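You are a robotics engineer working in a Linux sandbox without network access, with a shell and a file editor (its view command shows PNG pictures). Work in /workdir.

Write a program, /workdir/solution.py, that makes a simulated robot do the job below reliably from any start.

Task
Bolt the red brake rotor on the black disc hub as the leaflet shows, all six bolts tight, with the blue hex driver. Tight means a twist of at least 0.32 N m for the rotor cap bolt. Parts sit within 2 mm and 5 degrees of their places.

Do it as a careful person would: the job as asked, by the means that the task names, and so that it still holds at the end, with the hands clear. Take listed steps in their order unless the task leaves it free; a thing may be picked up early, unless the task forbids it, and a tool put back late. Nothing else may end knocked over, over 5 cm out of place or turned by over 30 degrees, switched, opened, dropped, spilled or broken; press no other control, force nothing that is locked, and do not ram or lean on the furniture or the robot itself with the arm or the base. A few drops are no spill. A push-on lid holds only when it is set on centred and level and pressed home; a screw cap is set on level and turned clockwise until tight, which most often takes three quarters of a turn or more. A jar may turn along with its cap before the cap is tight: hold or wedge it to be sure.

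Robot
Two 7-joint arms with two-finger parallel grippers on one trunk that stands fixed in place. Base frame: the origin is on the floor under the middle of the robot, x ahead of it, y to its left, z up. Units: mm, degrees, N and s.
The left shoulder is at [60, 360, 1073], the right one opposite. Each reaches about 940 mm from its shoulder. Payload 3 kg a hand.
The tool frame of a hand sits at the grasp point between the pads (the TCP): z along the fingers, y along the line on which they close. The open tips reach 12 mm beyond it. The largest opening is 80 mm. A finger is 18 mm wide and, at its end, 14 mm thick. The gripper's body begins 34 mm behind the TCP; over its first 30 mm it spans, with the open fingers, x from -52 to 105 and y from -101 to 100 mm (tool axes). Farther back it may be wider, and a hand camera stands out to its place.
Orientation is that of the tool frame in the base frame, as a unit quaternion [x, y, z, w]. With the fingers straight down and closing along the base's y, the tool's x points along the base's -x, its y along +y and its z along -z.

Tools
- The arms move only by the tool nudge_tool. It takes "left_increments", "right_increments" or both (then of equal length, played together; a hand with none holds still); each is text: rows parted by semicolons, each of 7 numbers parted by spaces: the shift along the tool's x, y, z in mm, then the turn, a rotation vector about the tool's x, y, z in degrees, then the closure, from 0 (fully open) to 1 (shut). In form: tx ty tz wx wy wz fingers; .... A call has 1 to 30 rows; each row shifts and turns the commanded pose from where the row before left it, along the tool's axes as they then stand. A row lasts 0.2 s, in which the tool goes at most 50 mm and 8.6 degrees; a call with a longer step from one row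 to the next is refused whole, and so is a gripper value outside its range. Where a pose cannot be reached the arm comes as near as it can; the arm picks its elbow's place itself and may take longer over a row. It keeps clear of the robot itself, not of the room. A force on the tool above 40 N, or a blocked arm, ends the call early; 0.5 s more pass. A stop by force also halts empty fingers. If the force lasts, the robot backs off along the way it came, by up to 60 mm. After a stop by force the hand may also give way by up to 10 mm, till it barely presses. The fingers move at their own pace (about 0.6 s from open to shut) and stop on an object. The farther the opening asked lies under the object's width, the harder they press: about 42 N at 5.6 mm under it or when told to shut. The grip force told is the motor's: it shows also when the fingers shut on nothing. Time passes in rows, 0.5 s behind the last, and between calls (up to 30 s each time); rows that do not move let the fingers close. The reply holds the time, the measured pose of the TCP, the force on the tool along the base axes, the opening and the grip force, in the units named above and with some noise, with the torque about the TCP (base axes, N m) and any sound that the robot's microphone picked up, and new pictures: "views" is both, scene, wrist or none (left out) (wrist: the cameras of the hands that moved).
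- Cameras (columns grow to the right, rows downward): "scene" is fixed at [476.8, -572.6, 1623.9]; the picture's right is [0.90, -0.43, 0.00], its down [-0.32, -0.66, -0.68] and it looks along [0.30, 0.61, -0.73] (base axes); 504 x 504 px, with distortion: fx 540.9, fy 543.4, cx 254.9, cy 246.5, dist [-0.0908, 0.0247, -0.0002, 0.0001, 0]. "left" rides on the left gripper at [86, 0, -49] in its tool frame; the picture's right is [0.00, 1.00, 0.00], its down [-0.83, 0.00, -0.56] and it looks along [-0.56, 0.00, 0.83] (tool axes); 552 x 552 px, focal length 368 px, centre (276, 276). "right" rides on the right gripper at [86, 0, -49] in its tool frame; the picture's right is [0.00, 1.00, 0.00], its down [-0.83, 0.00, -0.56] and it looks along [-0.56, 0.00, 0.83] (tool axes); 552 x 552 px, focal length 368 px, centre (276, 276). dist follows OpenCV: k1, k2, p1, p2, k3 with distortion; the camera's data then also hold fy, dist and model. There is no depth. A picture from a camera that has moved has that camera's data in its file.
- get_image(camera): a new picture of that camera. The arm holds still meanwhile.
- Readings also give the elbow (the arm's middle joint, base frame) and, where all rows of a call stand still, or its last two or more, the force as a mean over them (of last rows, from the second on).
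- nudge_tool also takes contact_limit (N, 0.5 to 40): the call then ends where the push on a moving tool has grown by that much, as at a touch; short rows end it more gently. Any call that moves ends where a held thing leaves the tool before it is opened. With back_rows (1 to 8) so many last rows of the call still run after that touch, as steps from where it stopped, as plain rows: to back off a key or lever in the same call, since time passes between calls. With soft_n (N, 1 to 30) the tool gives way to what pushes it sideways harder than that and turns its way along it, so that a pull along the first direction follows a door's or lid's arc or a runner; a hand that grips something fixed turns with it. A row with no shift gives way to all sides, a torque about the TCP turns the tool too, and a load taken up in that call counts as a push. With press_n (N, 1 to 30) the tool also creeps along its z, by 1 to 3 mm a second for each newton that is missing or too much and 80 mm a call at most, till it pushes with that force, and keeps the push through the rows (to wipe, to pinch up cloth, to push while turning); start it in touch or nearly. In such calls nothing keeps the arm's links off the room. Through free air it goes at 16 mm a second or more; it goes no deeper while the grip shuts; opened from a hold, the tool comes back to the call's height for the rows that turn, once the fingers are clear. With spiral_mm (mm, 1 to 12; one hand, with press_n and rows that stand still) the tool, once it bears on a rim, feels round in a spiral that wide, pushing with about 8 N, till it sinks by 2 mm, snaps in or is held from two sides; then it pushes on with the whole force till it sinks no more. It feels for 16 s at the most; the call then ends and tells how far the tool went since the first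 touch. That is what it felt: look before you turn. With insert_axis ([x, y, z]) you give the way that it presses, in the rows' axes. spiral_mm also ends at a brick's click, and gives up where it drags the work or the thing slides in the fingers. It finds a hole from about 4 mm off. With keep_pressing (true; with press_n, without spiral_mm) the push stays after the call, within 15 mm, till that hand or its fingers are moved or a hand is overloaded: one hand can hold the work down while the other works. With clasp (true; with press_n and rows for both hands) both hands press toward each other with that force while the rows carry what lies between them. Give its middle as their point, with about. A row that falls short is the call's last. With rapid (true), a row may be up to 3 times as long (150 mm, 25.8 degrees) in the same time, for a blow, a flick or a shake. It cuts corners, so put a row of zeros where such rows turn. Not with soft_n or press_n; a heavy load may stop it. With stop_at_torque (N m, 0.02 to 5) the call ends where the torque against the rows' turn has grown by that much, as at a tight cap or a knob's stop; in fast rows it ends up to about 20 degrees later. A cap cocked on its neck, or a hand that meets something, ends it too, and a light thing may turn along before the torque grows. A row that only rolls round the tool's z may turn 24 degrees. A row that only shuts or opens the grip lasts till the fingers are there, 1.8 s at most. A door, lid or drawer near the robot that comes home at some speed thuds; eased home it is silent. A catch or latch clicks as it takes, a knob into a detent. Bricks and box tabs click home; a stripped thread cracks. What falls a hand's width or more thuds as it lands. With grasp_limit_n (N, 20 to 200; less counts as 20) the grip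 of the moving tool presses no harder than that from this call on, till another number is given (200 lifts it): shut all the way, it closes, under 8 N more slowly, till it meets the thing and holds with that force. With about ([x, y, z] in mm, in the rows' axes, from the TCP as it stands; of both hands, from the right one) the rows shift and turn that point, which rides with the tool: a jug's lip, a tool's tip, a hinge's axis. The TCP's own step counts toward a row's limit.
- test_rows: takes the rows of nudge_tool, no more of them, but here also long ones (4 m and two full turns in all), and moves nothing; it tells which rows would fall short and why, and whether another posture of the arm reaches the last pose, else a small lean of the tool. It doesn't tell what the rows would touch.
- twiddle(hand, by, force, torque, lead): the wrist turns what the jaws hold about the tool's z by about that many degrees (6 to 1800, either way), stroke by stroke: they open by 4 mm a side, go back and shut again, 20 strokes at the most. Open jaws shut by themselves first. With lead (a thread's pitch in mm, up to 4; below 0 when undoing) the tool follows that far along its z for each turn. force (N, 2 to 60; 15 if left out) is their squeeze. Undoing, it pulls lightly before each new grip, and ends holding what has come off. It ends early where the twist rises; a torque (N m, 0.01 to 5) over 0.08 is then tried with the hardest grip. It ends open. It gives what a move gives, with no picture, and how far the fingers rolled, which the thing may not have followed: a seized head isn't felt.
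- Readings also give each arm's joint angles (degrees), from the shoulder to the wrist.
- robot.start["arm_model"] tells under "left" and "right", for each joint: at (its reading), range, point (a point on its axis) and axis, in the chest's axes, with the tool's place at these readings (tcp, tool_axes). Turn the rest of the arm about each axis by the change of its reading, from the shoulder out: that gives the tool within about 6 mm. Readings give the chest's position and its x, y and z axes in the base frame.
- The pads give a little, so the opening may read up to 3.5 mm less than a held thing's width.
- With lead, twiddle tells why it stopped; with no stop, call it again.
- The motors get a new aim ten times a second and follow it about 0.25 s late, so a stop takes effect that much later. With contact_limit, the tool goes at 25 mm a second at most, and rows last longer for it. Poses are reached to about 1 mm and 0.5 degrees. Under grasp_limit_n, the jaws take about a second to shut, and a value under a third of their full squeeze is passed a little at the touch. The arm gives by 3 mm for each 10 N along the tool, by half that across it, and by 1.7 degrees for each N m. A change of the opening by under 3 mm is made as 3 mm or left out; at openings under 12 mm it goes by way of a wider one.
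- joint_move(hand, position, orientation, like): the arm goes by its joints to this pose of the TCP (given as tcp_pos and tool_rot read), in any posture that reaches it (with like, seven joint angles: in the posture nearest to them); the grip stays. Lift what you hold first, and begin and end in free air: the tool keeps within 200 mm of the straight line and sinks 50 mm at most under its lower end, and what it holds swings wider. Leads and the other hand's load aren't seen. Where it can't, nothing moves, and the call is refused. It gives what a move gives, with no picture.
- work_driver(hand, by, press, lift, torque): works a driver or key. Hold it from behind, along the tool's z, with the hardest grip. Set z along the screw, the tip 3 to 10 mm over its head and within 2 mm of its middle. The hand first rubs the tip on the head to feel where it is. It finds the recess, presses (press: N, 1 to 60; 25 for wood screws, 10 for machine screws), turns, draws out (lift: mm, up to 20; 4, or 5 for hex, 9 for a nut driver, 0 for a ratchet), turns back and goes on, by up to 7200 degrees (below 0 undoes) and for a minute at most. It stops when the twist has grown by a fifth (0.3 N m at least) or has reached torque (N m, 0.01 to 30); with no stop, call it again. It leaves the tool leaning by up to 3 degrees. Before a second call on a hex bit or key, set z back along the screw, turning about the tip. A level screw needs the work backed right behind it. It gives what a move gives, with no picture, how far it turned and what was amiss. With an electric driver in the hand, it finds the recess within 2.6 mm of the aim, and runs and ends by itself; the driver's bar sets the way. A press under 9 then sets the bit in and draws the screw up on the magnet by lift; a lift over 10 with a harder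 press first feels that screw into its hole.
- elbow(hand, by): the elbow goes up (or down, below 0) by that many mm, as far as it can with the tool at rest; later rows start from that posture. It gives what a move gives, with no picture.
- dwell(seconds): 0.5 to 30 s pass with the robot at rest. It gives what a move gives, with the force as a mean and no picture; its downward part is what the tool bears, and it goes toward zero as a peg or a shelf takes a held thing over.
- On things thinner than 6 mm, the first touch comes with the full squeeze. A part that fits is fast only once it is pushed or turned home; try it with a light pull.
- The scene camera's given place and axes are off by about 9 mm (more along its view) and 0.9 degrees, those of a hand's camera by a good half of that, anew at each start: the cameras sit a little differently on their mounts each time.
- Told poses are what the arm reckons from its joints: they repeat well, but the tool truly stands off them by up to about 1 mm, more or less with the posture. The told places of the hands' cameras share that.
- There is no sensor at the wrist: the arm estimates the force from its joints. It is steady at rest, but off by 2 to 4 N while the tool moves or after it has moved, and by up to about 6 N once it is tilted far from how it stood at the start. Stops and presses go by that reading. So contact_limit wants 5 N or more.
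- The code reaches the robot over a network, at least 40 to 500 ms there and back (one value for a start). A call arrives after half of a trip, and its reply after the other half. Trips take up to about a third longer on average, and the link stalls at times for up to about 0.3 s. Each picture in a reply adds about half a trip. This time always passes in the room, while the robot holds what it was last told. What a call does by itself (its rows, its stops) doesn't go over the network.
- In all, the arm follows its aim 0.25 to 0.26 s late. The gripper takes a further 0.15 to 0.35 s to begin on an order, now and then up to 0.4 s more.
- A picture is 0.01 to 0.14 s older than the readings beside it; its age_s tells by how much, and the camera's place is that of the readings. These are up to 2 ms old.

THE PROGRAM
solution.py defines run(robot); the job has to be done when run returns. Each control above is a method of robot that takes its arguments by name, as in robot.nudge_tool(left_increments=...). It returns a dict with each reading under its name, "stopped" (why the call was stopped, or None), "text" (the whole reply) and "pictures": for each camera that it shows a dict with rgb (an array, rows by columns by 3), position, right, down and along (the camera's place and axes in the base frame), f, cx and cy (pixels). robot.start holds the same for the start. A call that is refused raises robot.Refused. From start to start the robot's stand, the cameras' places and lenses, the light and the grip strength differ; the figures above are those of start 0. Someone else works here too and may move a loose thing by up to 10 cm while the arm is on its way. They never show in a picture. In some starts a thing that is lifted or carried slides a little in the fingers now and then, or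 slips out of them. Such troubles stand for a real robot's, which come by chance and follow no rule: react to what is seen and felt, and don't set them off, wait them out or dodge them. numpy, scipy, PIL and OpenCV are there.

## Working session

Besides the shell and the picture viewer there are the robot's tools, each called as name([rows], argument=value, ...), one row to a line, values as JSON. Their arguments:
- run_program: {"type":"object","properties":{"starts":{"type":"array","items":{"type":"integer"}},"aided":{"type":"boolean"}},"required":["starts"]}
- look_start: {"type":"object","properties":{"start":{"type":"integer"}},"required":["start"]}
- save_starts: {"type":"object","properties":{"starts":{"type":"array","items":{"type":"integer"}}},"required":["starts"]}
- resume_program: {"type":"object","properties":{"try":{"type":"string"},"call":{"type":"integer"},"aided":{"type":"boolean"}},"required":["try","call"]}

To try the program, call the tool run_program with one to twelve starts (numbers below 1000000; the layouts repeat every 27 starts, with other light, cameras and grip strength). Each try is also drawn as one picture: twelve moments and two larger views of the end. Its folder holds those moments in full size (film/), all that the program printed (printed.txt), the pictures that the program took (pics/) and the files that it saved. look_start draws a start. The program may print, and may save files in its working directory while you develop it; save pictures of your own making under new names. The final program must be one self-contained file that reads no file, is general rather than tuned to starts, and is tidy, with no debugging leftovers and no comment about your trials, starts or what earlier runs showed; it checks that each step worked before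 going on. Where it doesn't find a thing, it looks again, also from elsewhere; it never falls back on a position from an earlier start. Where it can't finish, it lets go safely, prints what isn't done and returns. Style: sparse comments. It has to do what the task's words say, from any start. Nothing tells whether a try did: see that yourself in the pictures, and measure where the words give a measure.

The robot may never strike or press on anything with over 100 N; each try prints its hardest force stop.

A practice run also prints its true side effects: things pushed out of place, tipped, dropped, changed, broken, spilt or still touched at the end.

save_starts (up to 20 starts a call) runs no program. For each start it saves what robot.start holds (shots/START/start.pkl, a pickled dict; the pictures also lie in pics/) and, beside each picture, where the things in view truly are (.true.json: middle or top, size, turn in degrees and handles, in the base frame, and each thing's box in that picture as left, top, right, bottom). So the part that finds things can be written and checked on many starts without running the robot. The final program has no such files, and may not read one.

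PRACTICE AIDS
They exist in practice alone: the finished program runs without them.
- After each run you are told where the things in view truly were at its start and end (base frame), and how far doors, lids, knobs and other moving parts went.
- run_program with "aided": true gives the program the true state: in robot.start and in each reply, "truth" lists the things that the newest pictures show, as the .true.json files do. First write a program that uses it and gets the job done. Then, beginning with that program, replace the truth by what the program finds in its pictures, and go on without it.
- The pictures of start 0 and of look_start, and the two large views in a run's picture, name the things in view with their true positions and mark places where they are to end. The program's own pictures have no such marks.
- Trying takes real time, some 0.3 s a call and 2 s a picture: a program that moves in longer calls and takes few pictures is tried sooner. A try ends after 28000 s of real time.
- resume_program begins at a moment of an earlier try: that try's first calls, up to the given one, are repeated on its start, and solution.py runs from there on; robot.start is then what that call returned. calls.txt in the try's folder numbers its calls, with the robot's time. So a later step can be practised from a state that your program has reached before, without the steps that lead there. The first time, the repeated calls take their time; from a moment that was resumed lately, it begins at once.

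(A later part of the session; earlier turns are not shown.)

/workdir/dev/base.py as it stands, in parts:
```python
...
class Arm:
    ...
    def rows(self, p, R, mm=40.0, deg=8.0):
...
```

View /workdir/start0/pics/000_scene.png

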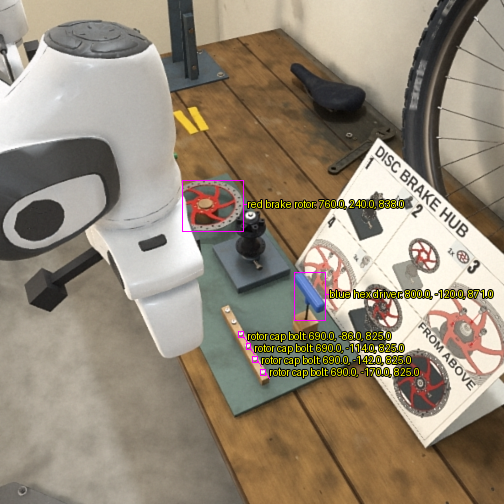

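```bash
cd /workdir && sed -n '/===== bolt2/,$p' runs/018_start3/trace.txt | cut -c1-210
```

```text
 123  206.4 ===== bolt2
 124  208.1     r go 1 <712.17 -16.77 972.32 y147.37 t0.11> e [-0.24  0.16 -0.2 ] f [-0.70 -1.80 -2.60] tw -0.24 w 39.80 g 0.00  
 125  212.8     r go 20 <747.07 -220.57 963.42 y-90.40 t0.26> e [-1.24 -0.09 -0.54] f [-0.70 -0.60 -0.10] tw -0.25 w 39.80 g 0.00  
 126  212.8     look 34 e [-1.31  0.05 -0.59] [ 0.31 -0.04 -0.24] bias [-0.77 -0.2  -0.1 ]
 126  212.8 over driver <748.59 -220.83 921.96 y90.30 t0.00> 0.90
 127  215.5     r go 8 <749.13 -220.70 923.50 y-89.35 t0.16> e [ 0.54  0.13 -0.46] f [-0.40 -1.10 -0.80] tw -0.03 w 39.80 g 0.10  
 128  217.0     r go 1 <749.03 -220.60 923.70 y-89.51 t0.16> e [ 0.44  0.23 -0.26] f [-0.70 -1.00 -0.60] tw 0.00 w 17.00 g 29.90  
 129  217.9     r go 1 <749.03 -220.60 923.70 y-89.51 t0.16> e [ 0.44  0.23 -0.26] f [-0.60 -1.00 -0.60] tw 0.00 w 17.00 g 29.70  
 130  221.5     r go 14 <748.73 -220.60 984.20 y-89.35 t0.16> e [0.14 0.23 0.24] f [-0.80 -1.40 -2.60] tw -0.18 w 17.00 g 30.40  
 131  221.5     look 35 e [0.08 0.17 0.46] [-0.19  0.12  0.31] bias [-0.8  -0.24  0.01]
 131  221.5         TRUE blue hex driver [750.00 -220.00 931.00] -89.00 0 [869.00 993.00]
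 131  221.5 driver <1.43 -0.25 1.11 y-180.00 t0.00> 0.74 [ -0.26   0.14 114.8 ] 0.95
 131  221.5 block <748.23 -220.27 847.76 y0.08 t0.00> 0.99
 131  221.5 ===== driver2
 132  227.0     r go 22 <733.80 -53.04 1058.41 y28.96 t0.34> e [ 0.13 -0.28 -0.68] f [-1.80 -0.80 -0.30] tw -0.09 w 17.00 g 30.10  
 133  227.0     look 36 e [-0.03 -0.09 -0.59] [-0.   -0.16  0.08] bias [-0.88 -0.14  0.05]
 133  227.0         TRUE blue hex driver [735.00 -52.00 1005.00] 30.00 0 [943.00 1068.00]
 133  227.0 rotor <733.75 -31.02 931.63 y-29.42 t0.00> 0.72
 133  227.0 driver <1.31 -0.31 0.82 y180.00 t0.00> 0.85 [ -0.11   0.1  114.52] 0.93
 134  228.5     r go 2 <732.72 -52.54 1057.15 y29.55 t0.34> e [-0.14  0.32 -0.5 ] f [-1.20 -1.20 -1.10] tw 0.04 w 17.00 g 29.70  
 135  229.6     r go 2 <732.82 -52.64 1058.15 y29.55 t0.34> e [-0.04  0.22  0.5 ] f [-1.20 -1.20 -1.40] tw 0.09 w 17.00 g 29.80  
 136  234.5     r roll 18 <732.42 -52.64 1053.35 y89.11 t0.26> e [-0.3   0.25 -4.3 ] f [-1.80 -0.60 3.40] tw -0.07 w 17.00 g 30.80  
 136  234.5 stroke 0 2.80 False
 137  238.3     r roll 15 <732.62 -53.84 1056.75 y28.82 t0.23> e [-0.24 -0.98 -7.9 ] f [-0.80 -1.60 -1.40] tw -0.30 w 17.00 g 30.10  
 138  245.4     r roll 18 <732.82 -53.54 1052.65 y126.77 t0.41> e [0. 0. 0.] f [-1.70 -1.80 -0.60] tw -0.10 w 17.00 g 30.00 stopped in row 17 (right hand): the torque grew by the amount asked; the commanded pos
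 138  245.4 stroke 1 2.84 True
 139  246.9     r roll 4 <732.82 -53.34 1052.65 y124.21 t0.41> e [-0.    0.19 -0.  ] f [-1.40 -0.50 0.10] tw -0.10 w 17.00 g 30.60  
 140  248.5     r roll 4 <732.82 -53.44 1052.65 y121.02 t0.41> e [-0.    0.09 -0.  ] f [-1.40 -0.80 0.00] tw -0.02 w 17.00 g 30.00  
 141  250.1     r roll 4 <732.82 -53.44 1052.65 y118.15 t0.41> e [-0.01  0.08 -0.  ] f [-1.90 -1.10 -0.10] tw -0.00 w 17.00 g 30.10  
 142  251.6     r roll 4 <732.82 -53.44 1052.65 y115.32 t0.32> e [-0.01  0.07 -0.  ] f [-2.00 -1.10 0.20] tw -0.13 w 17.00 g 29.80  
 143  253.1     r roll 4 <732.82 -53.54 1052.65 y112.02 t0.49> e [-0.01 -0.04 -0.  ] f [-2.90 -0.90 0.60] tw -0.15 w 17.00 g 29.80  
 144  254.7     r roll 4 <732.92 -53.54 1052.65 y109.22 t0.49> e [ 0.08 -0.04 -0.  ] f [-1.40 -2.00 -0.40] tw -0.14 w 17.00 g 30.40  
 145  256.2     r roll 4 <732.82 -53.54 1052.65 y106.01 t0.49> e [-0.02 -0.05 -0.  ] f [-2.80 -1.40 -0.20] tw -0.07 w 17.00 g 30.50  
 146  257.8     r roll 4 <732.82 -53.54 1052.65 y103.24 t0.49> e [-0.02 -0.06 -0.  ] f [-2.30 -1.60 0.20] tw -0.14 w 17.00 g 30.20  
 147  259.3     r roll 4 <732.82 -53.64 1052.65 y100.23 t0.49> e [-0.03 -0.16 -0.  ] f [-1.60 -2.00 0.10] tw -0.02 w 17.00 g 30.30  
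 148  260.8     r roll 4 <732.82 -53.64 1052.65 y96.89 t0.57> e [-0.03 -0.17 -0.  ] f [-1.30 -1.20 0.60] tw -0.08 w 17.00 g 29.90  
 149  262.3     r roll 4 <732.82 -53.64 1052.65 y94.13 t0.57> e [-0.04 -0.17 -0.  ] f [-2.60 -1.10 1.80] tw -0.18 w 17.00 g 29.70  
 150  263.9     r roll 4 <732.82 -53.74 1052.65 y90.89 t0.65> e [-0.05 -0.28 -0.  ] f [-1.70 -2.10 1.10] tw -0.25 w 17.00 g 30.00  
 151  267.8     r roll 15 <732.82 -53.34 1059.75 y29.07 t0.51> e [-0.2   0.14  0.1 ] f [-1.20 -1.40 -0.20] tw -0.01 w 17.00 g 30.00  
 152  272.7     r roll 18 <732.32 -53.74 1052.05 y89.35 t0.51> e [-0.55 -0.23 -7.6 ] f [-1.30 -2.10 2.40] tw -0.02 w 17.00 g 30.20  
 152  272.7 stroke 2 2.77 False
 153  276.6     r roll 15 <732.82 -53.14 1055.45 y29.54 t0.51> e [ -0.2    0.39 -11.2 ] f [-1.50 -1.80 -1.30] tw -0.02 w 17.00 g 30.10  
 154  281.6     r roll 18 <732.72 -53.14 1051.15 y89.84 t0.32> e [ -0.16   0.42 -15.5 ] f [-2.10 -2.00 4.90] tw -0.21 w 17.00 g 30.10  
 154  281.6 stroke 3 3.00 False
 155  285.6     r roll 15 <733.32 -53.24 1053.55 y29.66 t0.36> e [  0.29   0.34 -20.1 ] f [-1.00 -2.20 -1.10] tw -0.35 w 17.00 g 29.40  
 156  287.6     r roll 18 <732.52 -53.24 1051.15 y6.65 t0.57> e [0. 0. 0.] f [-1.40 -2.30 1.90] tw -0.37 w 17.00 g 29.70 stopped in row 6 (right hand): the torque grew by the amount asked; the commanded pose is
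 156  287.6 stroke 4 2.33 True
 157  289.3     r roll 4 <732.62 -53.34 1051.15 y3.67 t0.51> e [ 0.09 -0.09  0.  ] f [-1.80 -1.90 -0.70] tw -0.25 w 17.00 g 30.40  
 158  290.8     r roll 4 <732.62 -53.44 1051.15 y0.57 t0.51> e [ 0.09 -0.19  0.  ] f [-1.40 -1.50 -0.10] tw -0.19 w 17.00 g 30.10  
 159  292.3     r roll 4 <732.62 -53.44 1051.15 y-2.06 t0.51> e [ 0.08 -0.18  0.  ] f [-2.20 -2.10 0.50] tw -0.14 w 17.00 g 30.50  
 160  293.9     r roll 4 <732.62 -53.44 1051.15 y-5.16 t0.51> e [ 0.08 -0.18  0.  ] f [-2.00 -0.30 0.10] tw -0.14 w 17.00 g 30.10  
 161  295.4     r roll 4 <732.72 -53.54 1051.15 y-8.26 t0.58> e [ 0.18 -0.27  0.  ] f [-1.40 -1.60 -0.10] tw -0.17 w 17.00 g 30.50  
 162  296.9     r roll 4 <732.72 -53.54 1051.05 y-11.36 t0.58> e [ 0.17 -0.26 -0.1 ] f [-0.70 -1.70 0.20] tw -0.34 w 17.00 g 29.90  
 163  298.4     r roll 4 <732.62 -53.64 1051.05 y-14.25 t0.62> e [ 0.07 -0.36 -0.1 ] f [-1.30 -2.40 -0.20] tw -0.14 w 17.00 g 30.30  
 164  299.9     r roll 4 <732.62 -53.64 1051.05 y-17.14 t0.62> e [ 0.06 -0.35 -0.1 ] f [-2.30 -1.90 -0.40] tw -0.26 w 17.00 g 29.60  
 165  301.5     r roll 4 <732.72 -53.74 1051.05 y-20.28 t0.70> e [ 0.16 -0.44 -0.1 ] f [-2.10 -1.50 -0.50] tw -0.08 w 17.00 g 30.00  
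 166  303.0     r roll 4 <732.72 -53.64 1051.05 y-23.54 t0.69> e [ 0.16 -0.34 -0.1 ] f [-1.70 -1.20 -0.40] tw -0.15 w 17.00 g 30.00  
 167  304.5     r roll 4 <732.72 -53.64 1051.05 y-26.35 t0.70> e [ 0.16 -0.33 -0.1 ] f [-2.20 -1.40 -0.80] tw -0.14 w 17.00 g 29.90  
 168  306.1     r roll 4 <732.72 -53.64 1051.05 y-29.43 t0.70> e [ 0.16 -0.32 -0.1 ] f [-1.00 -1.20 0.00] tw -0.19 w 17.00 g 30.30  
 169  307.8     r roll 5 <732.82 -53.14 1057.85 y28.96 t0.34> e [ 0.39  0.13 -0.3 ] f [-0.20 -1.60 -0.90] tw -0.29 w 17.00 g 29.90  
 170  314.7     r roll 18 <732.82 -53.34 1050.35 y88.87 t0.57> e [ 0.53 -0.04 -7.8 ] f [-2.10 -1.20 5.80] tw -0.22 w 17.00 g 30.30  
 170  314.7 stroke 5 2.47 False
 171  318.9     r roll 15 <733.42 -53.64 1053.45 y29.32 t0.51> e [  1.03  -0.31 -11.7 ] f [-2.30 -1.10 -1.00] tw -0.24 w 17.00 g 29.80  
 172  324.9     r roll 18 <732.72 -53.14 1049.75 y89.51 t0.41> e [  0.47   0.21 -15.4 ] f [-2.50 -2.60 5.60] tw -0.30 w 17.00 g 29.90  
 172  324.9 stroke 6 2.40 False
 173  328.8     r roll 15 <733.32 -53.24 1052.85 y29.18 t0.62> e [  0.97   0.15 -19.3 ] f [-1.00 -1.40 -1.80] tw -0.19 w 17.00 g 30.10  
 174  335.2     r roll 18 <732.72 -53.44 1049.05 y89.60 t0.51> e [  0.51  -0.03 -23.1 ] f [-2.90 -1.40 3.10] tw -0.19 w 17.00 g 29.90  
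 174  335.2 stroke 7 2.43 False
 175  339.0     r roll 15 <733.02 -54.24 1051.55 y28.96 t0.51> e [  0.7  -0.8 -27.6] f [-1.40 -0.70 -1.00] tw -0.24 w 17.00 g 30.40  
 176  341.1     r roll 18 <732.62 -52.74 1048.85 y-10.21 t0.32> e [0. 0. 0.] f [0.90 -0.70 -0.10] tw -0.04 w 17.00 g 29.50 stopped in row 7 (right hand): the torque grew by the amount asked; the commanded pose 
 176  341.1 stroke 8 2.30 True
 177  342.6     r roll 4 <732.82 -53.04 1048.85 y-12.86 t0.41> e [ 0.2  -0.29  0.  ] f [-0.80 -0.20 -1.30] tw -0.14 w 17.00 g 30.30  
 178  344.2     r roll 4 <732.82 -53.04 1048.85 y-15.87 t0.36> e [ 0.19 -0.29  0.  ] f [-1.10 -1.50 -0.10] tw -0.16 w 17.00 g 30.40  
 179  345.7     r roll 4 <732.82 -53.14 1048.85 y-18.76 t0.36> e [ 0.19 -0.38  0.  ] f [-1.00 -1.20 -1.00] tw -0.06 w 17.00 g 29.90  
 180  347.2     r roll 4 <732.82 -52.74 1048.85 y-21.68 t0.16> e [0.19 0.03 0.  ] f [0.50 -2.00 -1.10] tw 0.36 w 17.00 g 30.10  
 181  348.7     r roll 4 <732.92 -52.54 1048.85 y-24.37 t0.23> e [0.28 0.24 0.  ] f [-0.10 -1.70 -1.00] tw 0.51 w 17.00 g 30.40  
 182  350.2     r roll 4 <732.82 -52.54 1048.85 y-27.41 t0.36> e [0.18 0.24 0.  ] f [0.00 -1.40 0.30] tw 0.52 w 17.30 g 29.90  
 183  351.4     r roll 2 <732.72 -52.64 1048.85 y-24.13 t0.26> e [0.09 0.13 0.  ] f [-0.90 -1.90 0.40] tw -0.06 w 17.10 g 29.90  
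 184  353.9     r go 5 <733.02 -53.04 1062.75 y-24.13 t0.26> e [ 0.3 -0.4 -1.1] f [-2.10 -1.60 0.10] tw -0.21 w 17.00 g 30.00  
 184  353.9 ===== tight0
 185  358.6     r go 16 <749.12 -220.94 974.45 y-89.03 t0.16> e [ 0.79 -0.56  0.17] f [-1.30 -1.40 -0.50] tw -0.05 w 17.00 g 30.00  
 186  358.6     look 37 e [ 0.56 -0.74 -0.11] [0.11 0.11 0.45] bias [-0.99 -0.23 -0.09]
 186  358.6         TRUE red brake rotor [735.00 -39.00 931.00] -93.00 0 [930.00 932.00]
 186  358.6         TRUE rotor cap bolt [717.00 -26.00 936.00] -125.00 0 [929.00 942.00]
 186  358.6         TRUE rotor cap bolt [755.00 -29.00 936.00] 105.00 0 [929.00 942.00]
 186  358.6         TRUE rotor cap bolt [733.00 -60.00 931.00] -47.00 0 [924.00 937.00]
 186  358.6         TRUE blue hex driver [750.00 -220.00 922.00] -89.00 0 [860.00 984.00]
 186  358.6         TRUE black disc hub [735.00 -38.00 877.00] -93.00 0 [809.00 945.00]
 186  358.6 driver <1.41 -0.29 0.73 y180.00 t0.00> 0.68 [ -0.45   0.13 114.43] 0.95
 186  358.6 block <748.40 -220.61 847.76 y0.02 t0.00> 0.99
 187  360.3     r go 3 <749.01 -220.83 963.81 y-89.68 t0.16> e [ 0.48  0.23 -0.39] f [-1.90 -2.10 -0.20] tw -0.20 w 17.00 g 30.50  
 188  361.4     r go 2 <749.11 -220.93 964.01 y-89.68 t0.16> e [ 0.58  0.13 -0.19] f [-2.00 -2.10 -0.20] tw -0.19 w 17.00 g 29.90  
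 189  362.6     r go 2 <747.81 -221.53 964.61 y-89.68 t0.16> e [-0.72 -0.47  0.41] f [-1.10 -1.10 -1.40] tw -0.25 w 17.00 g 29.80  
 190  363.7     r go 2 <748.01 -220.53 964.41 y-89.68 t0.16> e [-0.52  0.53  0.21] f [-1.60 -1.30 -0.90] tw -0.20 w 17.00 g 30.10  
 191  366.0     r go 8 <749.01 -221.93 957.11 y-89.68 t0.16> e [ 0.48 -0.87 -0.09] f [-0.30 -1.00 -0.60] tw -0.08 w 17.00 g 30.00  
 192  368.5     r go 9 <749.41 -221.23 924.81 y-89.68 t0.16> e [ 0.88 -0.17 -0.89] f [-1.20 -0.90 -0.40] tw -0.04 w 17.00 g 29.70  
 193  370.4     r go 6 <749.21 -221.43 923.61 y-89.68 t0.11> e [0. 0. 0.] f [-1.10 -0.80 -0.30] tw -0.17 w 17.00 g 30.20 stopped in row 6 (right hand): the force on the tool changed by as much as was asked; the
 193  370.4 stowed [  0.52  -0.21 -38.58]
 194  371.8     r go 1 <749.21 -221.33 923.61 y-89.68 t0.11> e [0.  0.1 0. ] f [-1.00 -0.80 -0.10] tw -0.17 w 40.00 g 0.10  
 195  373.5     r go 5 <749.11 -221.63 958.41 y-89.68 t0.11> e [-0.1 -0.2 -0.2] f [-0.70 -2.40 0.00] tw -0.37 w 40.00 g 0.00  
 195  373.5 ===== back0
 196  376.9     r go 13 <398.31 -399.13 1147.91 y179.77 t0.57> e [-1.69  0.87 -2.09] f [-0.20 -1.40 0.40] tw -0.21 w 40.00 g 0.10  
```

View /workdir/runs/018_start3/film.png

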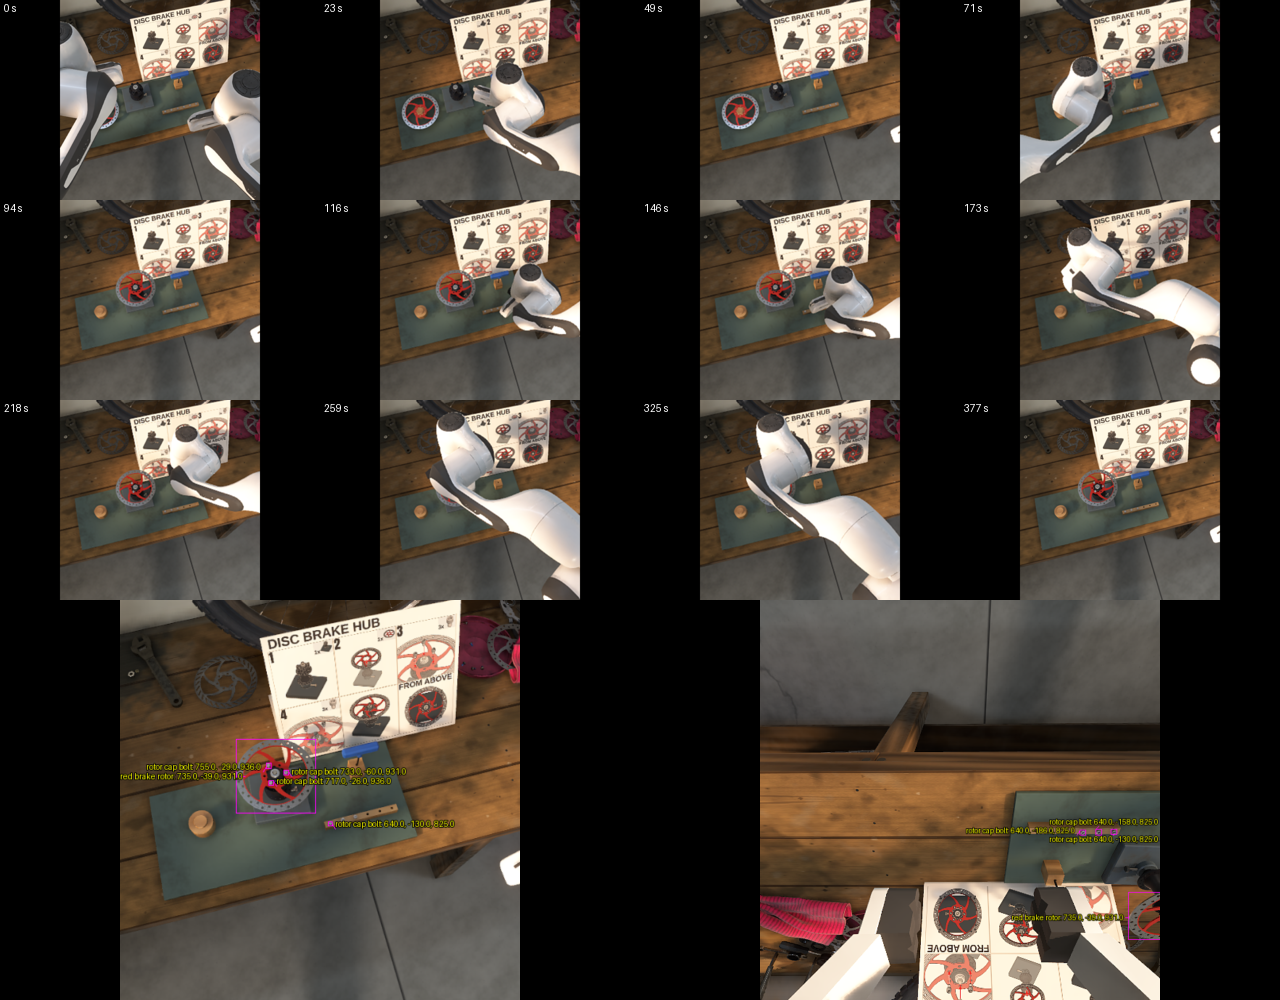

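```bash
cd /workdir && sed -n 176,190p runs/018_start3/calls.txt | cut -c1-600; cat > solution.py <<'EOF'
def show(robot, tag):
    for cam in ('right', 'scene'):
        r = robot.get_image(camera=cam)
        print(tag, cam, r['time'], r['right_tcp_pos'], r['right_ft_force'], [(t['name'][-6:], t['centre'], t['yaw'], t['tilt']) for t in r['truth'] if t['centre'][2] > 860])

def run(robot):
    show(robot, 'start')
    for k in range(5):
        robot.nudge_tool(right_increments='0 0 -3 0 0 0 1')
        show(robot, k)
EOF
```

```text
176 341.1 s nudge_tool
177 342.6 s nudge_tool
178 344.2 s nudge_tool
179 345.7 s nudge_tool
180 347.2 s nudge_tool
181 348.7 s nudge_tool
182 350.2 s nudge_tool
183 351.4 s nudge_tool
184 353.9 s nudge_tool
185 358.6 s nudge_tool
186 358.8 s get_image
187 360.3 s nudge_tool
188 361.4 s nudge_tool
189 362.6 s nudge_tool
190 363.7 s nudge_tool
```

resume_program(try="018_start3", call=183, aided=true)

```text
start 3: the program crashed; ended at 352 s after 1 calls; force stops 0; side effects: blue driver is still touched; picture: runs/019_start3/film.png
truly, at the start (base frame, mm): red brake rotor middle [710.0, 140.0, 838.0], turned -70.0 degrees; rotor cap bolt middle [640.0, -130.0, 825.0], turned -90.0 degrees; rotor cap bolt middle [640.0, -158.0, 825.0], turned -90.0 degrees; rotor cap bolt middle [640.0, -186.0, 825.0], turned -90.0 degrees; rotor cap bolt middle [640.0, -214.0, 825.0], turned -90.0 degrees; rotor cap bolt middle [640.0, -242.0, 825.0], turned -90.0 degrees; rotor cap bolt middle [640.0, -270.0, 825.0], turned -90.0 degrees; blue hex driver middle [750.0, -220.0, 871.0], turned -90.0 degrees; black disc hub middle [735.0, -30.0, 877.0], turned -90.0 degrees; rotor job board middle [690.0, -30.0, 824.0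], turned -90.0 degrees
truly, at the end (base frame, mm): red brake rotor middle [736.0, -30.0, 931.0], turned -90.0 degrees; rotor cap bolt middle [640.0, -130.0, 825.0], turned -90.0 degrees; rotor cap bolt middle [640.0, -158.0, 825.0], turned -90.0 degrees; rotor cap bolt middle [640.0, -186.0, 825.0], turned -90.0 degrees; rotor cap bolt middle [717.0, -18.0, 936.0], turned -123.0 degrees; rotor cap bolt middle [755.0, -20.0, 936.0], turned 107.0 degrees; rotor cap bolt middle [734.0, -52.0, 931.0], turned -44.0 degrees; blue hex driver middle [734.0, -52.0, 996.0], turned -24.0 degrees; black disc hub middle [735.0, -30.0, 877.0], turned -90.0 degrees; rotor job board middle [690.0, -30.0, 824.0], turned -90.0 degrees; rotor leaflet middle [910.0, -280.0, 933.0], turned -90.0 degrees; slotted brake rotor middle [1075.0, 25.0, 801.0], turned -80.0 degrees; green star driver middle [680.0, 429.0, 806.0], turned -90.0 degrees
Traceback (most recent call last):
  File "solution.py", line 7, in run
    show(robot, 'start')
    ~~~~^^^^^^^^^^^^^^^^
  File "solution.py", line 4, in show
    print(tag, cam, r['time'], r['right_tcp_pos'], r['right_ft_force'], [(t['name'][-6:], t['centre'], t['yaw'], t['tilt']) for t in r['truth'] if t['centre'][2] > 860])
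                    ~^^^^^^^^
KeyError: 'time'
```

```bash
cd /workdir && cat > solution.py <<'EOF'
def show(robot, tag):
    for cam in ('right', 'scene'):
        r = robot.get_image(camera=cam)
        print(tag, cam, [(t['name'][-6:], t['centre'], t['yaw'], t['tilt']) for t in r['truth'] if t['centre'][2] > 860])

def run(robot):
    show(robot, 'start')
    for k in range(5):
        r = robot.nudge_tool(right_increments='0 0 -3 0 0 0 1')
        print(r['right_tcp_pos'], r['right_ft_force'])
        show(robot, k)
EOF
```

```text
(no output)
```

resume_program(try="018_start3", call=183, aided=true)

```text
start 3: the program ran to its end; ended at 360 s after 17 calls; force stops 0; side effects: blue driver is still touched; picture: runs/020_start3/film.png
truly, at the start (base frame, mm): red brake rotor middle [710.0, 140.0, 838.0], turned -70.0 degrees; rotor cap bolt middle [640.0, -130.0, 825.0], turned -90.0 degrees; rotor cap bolt middle [640.0, -158.0, 825.0], turned -90.0 degrees; rotor cap bolt middle [640.0, -186.0, 825.0], turned -90.0 degrees; rotor cap bolt middle [640.0, -214.0, 825.0], turned -90.0 degrees; rotor cap bolt middle [640.0, -242.0, 825.0], turned -90.0 degrees; rotor cap bolt middle [640.0, -270.0, 825.0], turned -90.0 degrees; blue hex driver middle [750.0, -220.0, 871.0], turned -90.0 degrees; black disc hub middle [735.0, -30.0, 877.0], turned -90.0 degrees; rotor job board middle [690.0, -30.0, 824.0], turned -90.0 degrees
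truly, at the end (base frame, mm): red brake rotor middle [736.0, -37.0, 931.0], turned -91.0 degrees; rotor cap bolt middle [640.0, -130.0, 825.0], turned -90.0 degrees; rotor cap bolt middle [640.0, -158.0, 825.0], turned -90.0 degrees; rotor cap bolt middle [640.0, -186.0, 825.0], turned -90.0 degrees; rotor cap bolt middle [718.0, -25.0, 936.0], turned -124.0 degrees; rotor cap bolt middle [756.0, -27.0, 936.0], turned 106.0 degrees; rotor cap bolt middle [735.0, -59.0, 931.0], turned -45.0 degrees; blue hex driver middle [734.0, -52.0, 1012.0], turned -24.0 degrees; black disc hub middle [736.0, -37.0, 877.0], turned -91.0 degrees; rotor job board middle [690.0, -30.0, 824.0], turned -90.0 degrees; rotor leaflet middle [910.0, -280.0, 933.0], turned -90.0 degrees; slotted brake rotor middle [1075.0, 25.0, 801.0], turned -80.0 degrees; green star driver middle [680.0, 429.0, 806.0], turned -90.0 degrees
hub', [735.0, -30.0, 877.0], -90.0, 0), ('eaflet', [910.0, -280.0, 933.0], -90.0, 0)]
1 scene [(' rotor', [736.0, -30.0, 931.0], -90.0, 0), ('p bolt', [717.0, -18.0, 936.0], -123.0, 0), ('p bolt', [755.0, -20.0, 936.0], 107.0, 0), ('p bolt', [734.0, -52.0, 931.0], -44.0, 0), ('driver', [734.0, -52.0, 997.0], -24.0, 0), ('sc hub', [735.0, -30.0, 877.0], -90.0, 0), ('eaflet', [910.0, -280.0, 933.0], -90.0, 0)]
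[734.3, -52.2, 1051.6] [-2.1, -1.7, -19.3]
2 right [(' rotor', [736.0, -30.0, 933.0], -90.0, 2), ('p bolt', [718.0, -17.0, 937.0], -124.0, 2), ('p bolt', [756.0, -20.0, 937.0], 107.0, 2), ('p bolt', [735.0, -51.0, 933.0], -45.0, 2), ('driver', [735.0, -52.0, 999.0], -24.0, 0), ('sc hub', [736.0, -31.0, 879.0], -91.0, 2), ('eaflet', [910.0, -280.0, 933.0], -90.0, 0)]
2 scene [(' rotor', [736.0, -30.0, 933.0], -90.0, 2), ('p bolt', [718.0, -17.0, 937.0], -124.0, 2), ('p bolt', [756.0, -20.0, 937.0], 107.0, 2), ('p bolt', [735.0, -51.0, 933.0], -45.0, 2), ('driver', [735.0, -52.0, 999.0], -24.0, 0), ('sc hub', [736.0, -31.0, 879.0], -91.0, 2), ('eaflet', [910.0, -280.0, 933.0], -90.0, 0)]
[734.5, -52.8, 1054.1] [-0.5, -1.0, -19.6]
3 right [(' rotor', [737.0, -29.0, 935.0], -91.0, 4), ('p bolt', [718.0, -17.0, 938.0], -124.0, 4), ('p bolt', [756.0, -19.0, 939.0], 106.0, 4), ('p bolt', [735.0, -51.0, 936.0], -45.0, 4), ('driver', [735.0, -51.0, 1002.0], -24.0, 1), ('sc hub', [736.0, -33.0, 881.0], -91.0, 4), ('eaflet', [910.0, -280.0, 933.0], -90.0, 0)]
3 scene [(' rotor', [737.0, -29.0, 935.0], -91.0, 4), ('p bolt', [718.0, -17.0, 938.0], -124.0, 4), ('p bolt', [756.0, -19.0, 939.0], 106.0, 4), ('p bolt', [735.0, -51.0, 936.0], -45.0, 4), ('driver', [735.0, -51.0, 1002.0], -24.0, 1), ('sc hub', [736.0, -33.0, 881.0], -91.0, 4), ('eaflet', [910.0, -280.0, 933.0], -90.0, 0)]
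[734.3, -52.8, 1064.6] [-2.0, -0.9, -0.9]
4 right [(' rotor', [736.0, -37.0, 931.0], -91.0, 0), ('p bolt', [718.0, -25.0, 936.0], -124.0, 0), ('p bolt', [756.0, -27.0, 936.0], 106.0, 0), ('p bolt', [735.0, -59.0, 931.0], -45.0, 0), ('driver', [735.0, -52.0, 1012.0], -24.0, 0), ('sc hub', [736.0, -37.0, 877.0], -91.0, 0), ('eaflet', [910.0, -280.0, 933.0], -90.0, 0)]
4 scene [(' rotor', [736.0, -37.0, 931.0], -91.0, 0), ('p bolt', [718.0, -25.0, 936.0], -124.0, 0), ('p bolt', [756.0, -27.0, 936.0], 106.0, 0), ('p bolt', [735.0, -59.0, 931.0], -45.0, 0), ('driver', [735.0, -52.0, 1012.0], -24.0, 0), ('sc hub', [736.0, -37.0, 877.0], -91.0, 0), ('eaflet', [910.0, -280.0, 933.0], -90.0, 0)]
```

```bash
cd /workdir && cat > solution.py <<'EOF'
def show(robot, tag):
    r = robot.get_image(camera='right')
    print(tag, [(t['name'][-6:], t['centre'], t['yaw'], t['tilt']) for t in r['truth'] if t['centre'][2] > 860 and (t['centre'][1] < -45 or 'hub' in t['name']) and 'leaf' not in t['name']])

def go(robot, rows, **kw):
    r = robot.nudge_tool(right_increments=rows, **kw)
    print(rows[:22], r['right_tcp_pos'], r['right_ft_force'], r['right_torque'], r['right_gripper_width'], r['stopped'])

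def run(robot):
    show(robot, 'start')
    hold = '; 0 0 0 0 0 0 1' * 3
    for k in range(14):
        go(robot, '0 0 0 0 0 -2 1' + hold)
        show(robot, k)
EOF
```

```text
(no output)
```

resume_program(try="018_start3", call=182, aided=true)

```text
start 3: the program ran to its end; ended at 377 s after 29 calls; force stops 0; side effects: blue driver is still touched; picture: runs/021_start3/film.png
truly, at the start (base frame, mm): red brake rotor middle [710.0, 140.0, 838.0], turned -70.0 degrees; rotor cap bolt middle [640.0, -130.0, 825.0], turned -90.0 degrees; rotor cap bolt middle [640.0, -158.0, 825.0], turned -90.0 degrees; rotor cap bolt middle [640.0, -186.0, 825.0], turned -90.0 degrees; rotor cap bolt middle [640.0, -214.0, 825.0], turned -90.0 degrees; rotor cap bolt middle [640.0, -242.0, 825.0], turned -90.0 degrees; rotor cap bolt middle [640.0, -270.0, 825.0], turned -90.0 degrees; blue hex driver middle [750.0, -220.0, 871.0], turned -90.0 degrees; black disc hub middle [735.0, -30.0, 877.0], turned -90.0 degrees; rotor job board middle [690.0, -30.0, 824.0], turned -90.0 degrees
truly, at the end (base frame, mm): red brake rotor middle [736.0, -30.0, 931.0], turned -90.0 degrees; rotor cap bolt middle [640.0, -130.0, 825.0], turned -90.0 degrees; rotor cap bolt middle [640.0, -158.0, 825.0], turned -90.0 degrees; rotor cap bolt middle [640.0, -186.0, 825.0], turned -90.0 degrees; rotor cap bolt middle [717.0, -18.0, 936.0], turned -123.0 degrees; rotor cap bolt middle [755.0, -20.0, 936.0], turned 107.0 degrees; rotor cap bolt middle [734.0, -52.0, 931.0], turned -44.0 degrees; blue hex driver middle [734.0, -53.0, 996.0], turned -2.0 degrees; black disc hub middle [735.0, -30.0, 877.0], turned -90.0 degrees; rotor job board middle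 [690.0, -30.0, 824.0], turned -90.0 degrees; rotor leaflet middle [910.0, -280.0, 933.0], turned -90.0 degrees; slotted brake rotor middle [1075.0, 25.0, 801.0], turned -80.0 degrees; green star driver middle [680.0, 429.0, 806.0], turned -90.0 degrees
0.0] [0.06, 0.02, -0.11] 17.0 None
3 [('p bolt', [734.0, -52.0, 931.0], -44.0, 0), ('driver', [734.0, -52.0, 996.0], -20.0, 0), ('sc hub', [735.0, -30.0, 877.0], -90.0, 0)]
0 0 0 0 0 -2 1; 0 0 0  [733.9, -52.2, 1048.6] [-1.6, -1.3, 0.0] [-0.07, 0.09, 0.0] 17.0 None
4 [('p bolt', [734.0, -52.0, 931.0], -44.0, 0), ('driver', [734.0, -52.0, 996.0], -18.0, 0), ('sc hub', [735.0, -30.0, 877.0], -90.0, 0)]
0 0 0 0 0 -2 1; 0 0 0  [733.9, -52.2, 1048.6] [-0.8, -1.2, -1.6] [-0.05, 0.12, -0.04] 17.0 None
5 [('p bolt', [734.0, -52.0, 931.0], -44.0, 0), ('driver', [734.0, -52.0, 996.0], -16.0, 0), ('sc hub', [735.0, -30.0, 877.0], -90.0, 0)]
0 0 0 0 0 -2 1; 0 0 0  [733.8, -52.2, 1048.6] [-1.7, -1.4, -0.5] [0.1, 0.07, -0.25] 17.0 None
6 [('p bolt', [734.0, -52.0, 931.0], -44.0, 0), ('driver', [734.0, -52.0, 996.0], -14.0, 0), ('sc hub', [735.0, -30.0, 877.0], -90.0, 0)]
0 0 0 0 0 -2 1; 0 0 0  [733.8, -52.1, 1048.6] [-1.2, -1.1, -0.2] [0.07, 0.13, -0.17] 17.0 None
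7 [('p bolt', [734.0, -52.0, 931.0], -44.0, 0), ('driver', [734.0, -52.0, 996.0], -12.0, 0), ('sc hub', [735.0, -30.0, 877.0], -90.0, 0)]
0 0 0 0 0 -2 1; 0 0 0  [733.5, -53.3, 1048.6] [-1.3, -1.1, -1.0] [-0.11, 0.07, -0.19] 17.0 None
8 [('p bolt', [734.0, -52.0, 931.0], -44.0, 0), ('driver', [734.0, -53.0, 996.0], -10.0, 1), ('sc hub', [735.0, -30.0, 877.0], -90.0, 0)]
0 0 0 0 0 -2 1; 0 0 0  [733.6, -53.4, 1048.6] [-0.8, -0.9, -1.1] [-0.12, -0.04, -0.14] 17.0 None
9 [('p bolt', [734.0, -52.0, 931.0], -44.0, 0), ('driver', [734.0, -53.0, 996.0], -8.0, 1), ('sc hub', [735.0, -30.0, 877.0], -90.0, 0)]
0 0 0 0 0 -2 1; 0 0 0  [733.8, -52.9, 1048.6] [-1.3, -0.8, -1.5] [0.1, 0.0, -0.21] 17.0 None
10 [('p bolt', [734.0, -52.0, 931.0], -44.0, 0), ('driver', [734.0, -52.0, 996.0], -6.0, 0), ('sc hub', [735.0, -30.0, 877.0], -90.0, 0)]
0 0 0 0 0 -2 1; 0 0 0  [733.8, -52.8, 1048.4] [-1.2, -0.5, -0.6] [0.19, 0.16, -0.62] 17.0 None
11 [('p bolt', [734.0, -52.0, 931.0], -44.0, 0), ('driver', [734.0, -52.0, 996.0], -4.0, 0), ('sc hub', [735.0, -30.0, 877.0], -90.0, 0)]
0 0 0 0 0 -2 1; 0 0 0  [734.0, -52.7, 1048.4] [-0.5, -1.5, -0.4] [0.1, -0.05, -0.75] 17.1 None
12 [('p bolt', [734.0, -52.0, 931.0], -44.0, 0), ('driver', [734.0, -52.0, 996.0], -3.0, 0), ('sc hub', [735.0, -30.0, 877.0], -90.0, 0)]
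0 0 0 0 0 -2 1; 0 0 0  [733.8, -53.3, 1048.4] [-0.9, -0.9, 0.2] [0.15, 0.03, -0.99] 17.3 None
13 [('p bolt', [734.0, -52.0, 931.0], -44.0, 0), ('driver', [734.0, -53.0, 996.0], -2.0, 0), ('sc hub', [735.0, -30.0, 877.0], -90.0, 0)]
```

```bash
cd /workdir && cat runs/021_start3/printed.txt
```

```text
start [('p bolt', [734.0, -52.0, 931.0], -44.0, 0), ('driver', [734.0, -52.0, 996.0], -26.0, 0), ('sc hub', [735.0, -30.0, 877.0], -90.0, 0)]
0 0 0 0 0 -2 1; 0 0 0  [733.6, -52.0, 1048.6] [-0.3, -1.8, -0.1] [0.08, 0.16, 0.23] 17.3 None
0 [('p bolt', [734.0, -52.0, 931.0], -44.0, 0), ('driver', [734.0, -52.0, 996.0], -24.0, 0), ('sc hub', [735.0, -30.0, 877.0], -90.0, 0)]
0 0 0 0 0 -2 1; 0 0 0  [734.2, -52.2, 1048.6] [-2.9, -1.9, 0.4] [0.01, 0.33, 0.15] 17.1 None
1 [('p bolt', [734.0, -52.0, 931.0], -44.0, 0), ('driver', [734.0, -52.0, 996.0], -24.0, 0), ('sc hub', [735.0, -30.0, 877.0], -90.0, 0)]
0 0 0 0 0 -2 1; 0 0 0  [733.9, -52.3, 1048.6] [-1.2, -1.5, 0.0] [-0.06, 0.09, -0.06] 17.0 None
2 [('p bolt', [734.0, -52.0, 931.0], -44.0, 0), ('driver', [734.0, -52.0, 996.0], -22.0, 0), ('sc hub', [735.0, -30.0, 877.0], -90.0, 0)]
0 0 0 0 0 -2 1; 0 0 0  [733.9, -52.2, 1048.6] [-1.8, -1.8, 0.0] [0.06, 0.02, -0.11] 17.0 None
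3 [('p bolt', [734.0, -52.0, 931.0], -44.0, 0), ('driver', [734.0, -52.0, 996.0], -20.0, 0), ('sc hub', [735.0, -30.0, 877.0], -90.0, 0)]
0 0 0 0 0 -2 1; 0 0 0  [733.9, -52.2, 1048.6] [-1.6, -1.3, 0.0] [-0.07, 0.09, 0.0] 17.0 None
4 [('p bolt', [734.0, -52.0, 931.0], -44.0, 0), ('driver', [734.0, -52.0, 996.0], -18.0, 0), ('sc hub', [735.0, -30.0, 877.0], -90.0, 0)]
0 0 0 0 0 -2 1; 0 0 0  [733.9, -52.2, 1048.6] [-0.8, -1.2, -1.6] [-0.05, 0.12, -0.04] 17.0 None
5 [('p bolt', [734.0, -52.0, 931.0], -44.0, 0), ('driver', [734.0, -52.0, 996.0], -16.0, 0), ('sc hub', [735.0, -30.0, 877.0], -90.0, 0)]
0 0 0 0 0 -2 1; 0 0 0  [733.8, -52.2, 1048.6] [-1.7, -1.4, -0.5] [0.1, 0.07, -0.25] 17.0 None
6 [('p bolt', [734.0, -52.0, 931.0], -44.0, 0), ('driver', [734.0, -52.0, 996.0], -14.0, 0), ('sc hub', [735.0, -30.0, 877.0], -90.0, 0)]
0 0 0 0 0 -2 1; 0 0 0  [733.8, -52.1, 1048.6] [-1.2, -1.1, -0.2] [0.07, 0.13, -0.17] 17.0 None
7 [('p bolt', [734.0, -52.0, 931.0], -44.0, 0), ('driver', [734.0, -52.0, 996.0], -12.0, 0), ('sc hub', [735.0, -30.0, 877.0], -90.0, 0)]
0 0 0 0 0 -2 1; 0 0 0  [733.5, -53.3, 1048.6] [-1.3, -1.1, -1.0] [-0.11, 0.07, -0.19] 17.0 None
8 [('p bolt', [734.0, -52.0, 931.0], -44.0, 0), ('driver', [734.0, -53.0, 996.0], -10.0, 1), ('sc hub', [735.0, -30.0, 877.0], -90.0, 0)]
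0 0 0 0 0 -2 1; 0 0 0  [733.6, -53.4, 1048.6] [-0.8, -0.9, -1.1] [-0.12, -0.04, -0.14] 17.0 None
9 [('p bolt', [734.0, -52.0, 931.0], -44.0, 0), ('driver', [734.0, -53.0, 996.0], -8.0, 1), ('sc hub', [735.0, -30.0, 877.0], -90.0, 0)]
0 0 0 0 0 -2 1; 0 0 0  [733.8, -52.9, 1048.6] [-1.3, -0.8, -1.5] [0.1, 0.0, -0.21] 17.0 None
10 [('p bolt', [734.0, -52.0, 931.0], -44.0, 0), ('driver', [734.0, -52.0, 996.0], -6.0, 0), ('sc hub', [735.0, -30.0, 877.0], -90.0, 0)]
0 0 0 0 0 -2 1; 0 0 0  [733.8, -52.8, 1048.4] [-1.2, -0.5, -0.6] [0.19, 0.16, -0.62] 17.0 None
11 [('p bolt', [734.0, -52.0, 931.0], -44.0, 0), ('driver', [734.0, -52.0, 996.0], -4.0, 0), ('sc hub', [735.0, -30.0, 877.0], -90.0, 0)]
0 0 0 0 0 -2 1; 0 0 0  [734.0, -52.7, 1048.4] [-0.5, -1.5, -0.4] [0.1, -0.05, -0.75] 17.1 None
12 [('p bolt', [734.0, -52.0, 931.0], -44.0, 0), ('driver', [734.0, -52.0, 996.0], -3.0, 0), ('sc hub', [735.0, -30.0, 877.0], -90.0, 0)]
0 0 0 0 0 -2 1; 0 0 0  [733.8, -53.3, 1048.4] [-0.9, -0.9, 0.2] [0.15, 0.03, -0.99] 17.3 None
13 [('p bolt', [734.0, -52.0, 931.0], -44.0, 0), ('driver', [734.0, -53.0, 996.0], -2.0, 0), ('sc hub', [735.0, -30.0, 877.0], -90.0, 0)]
```

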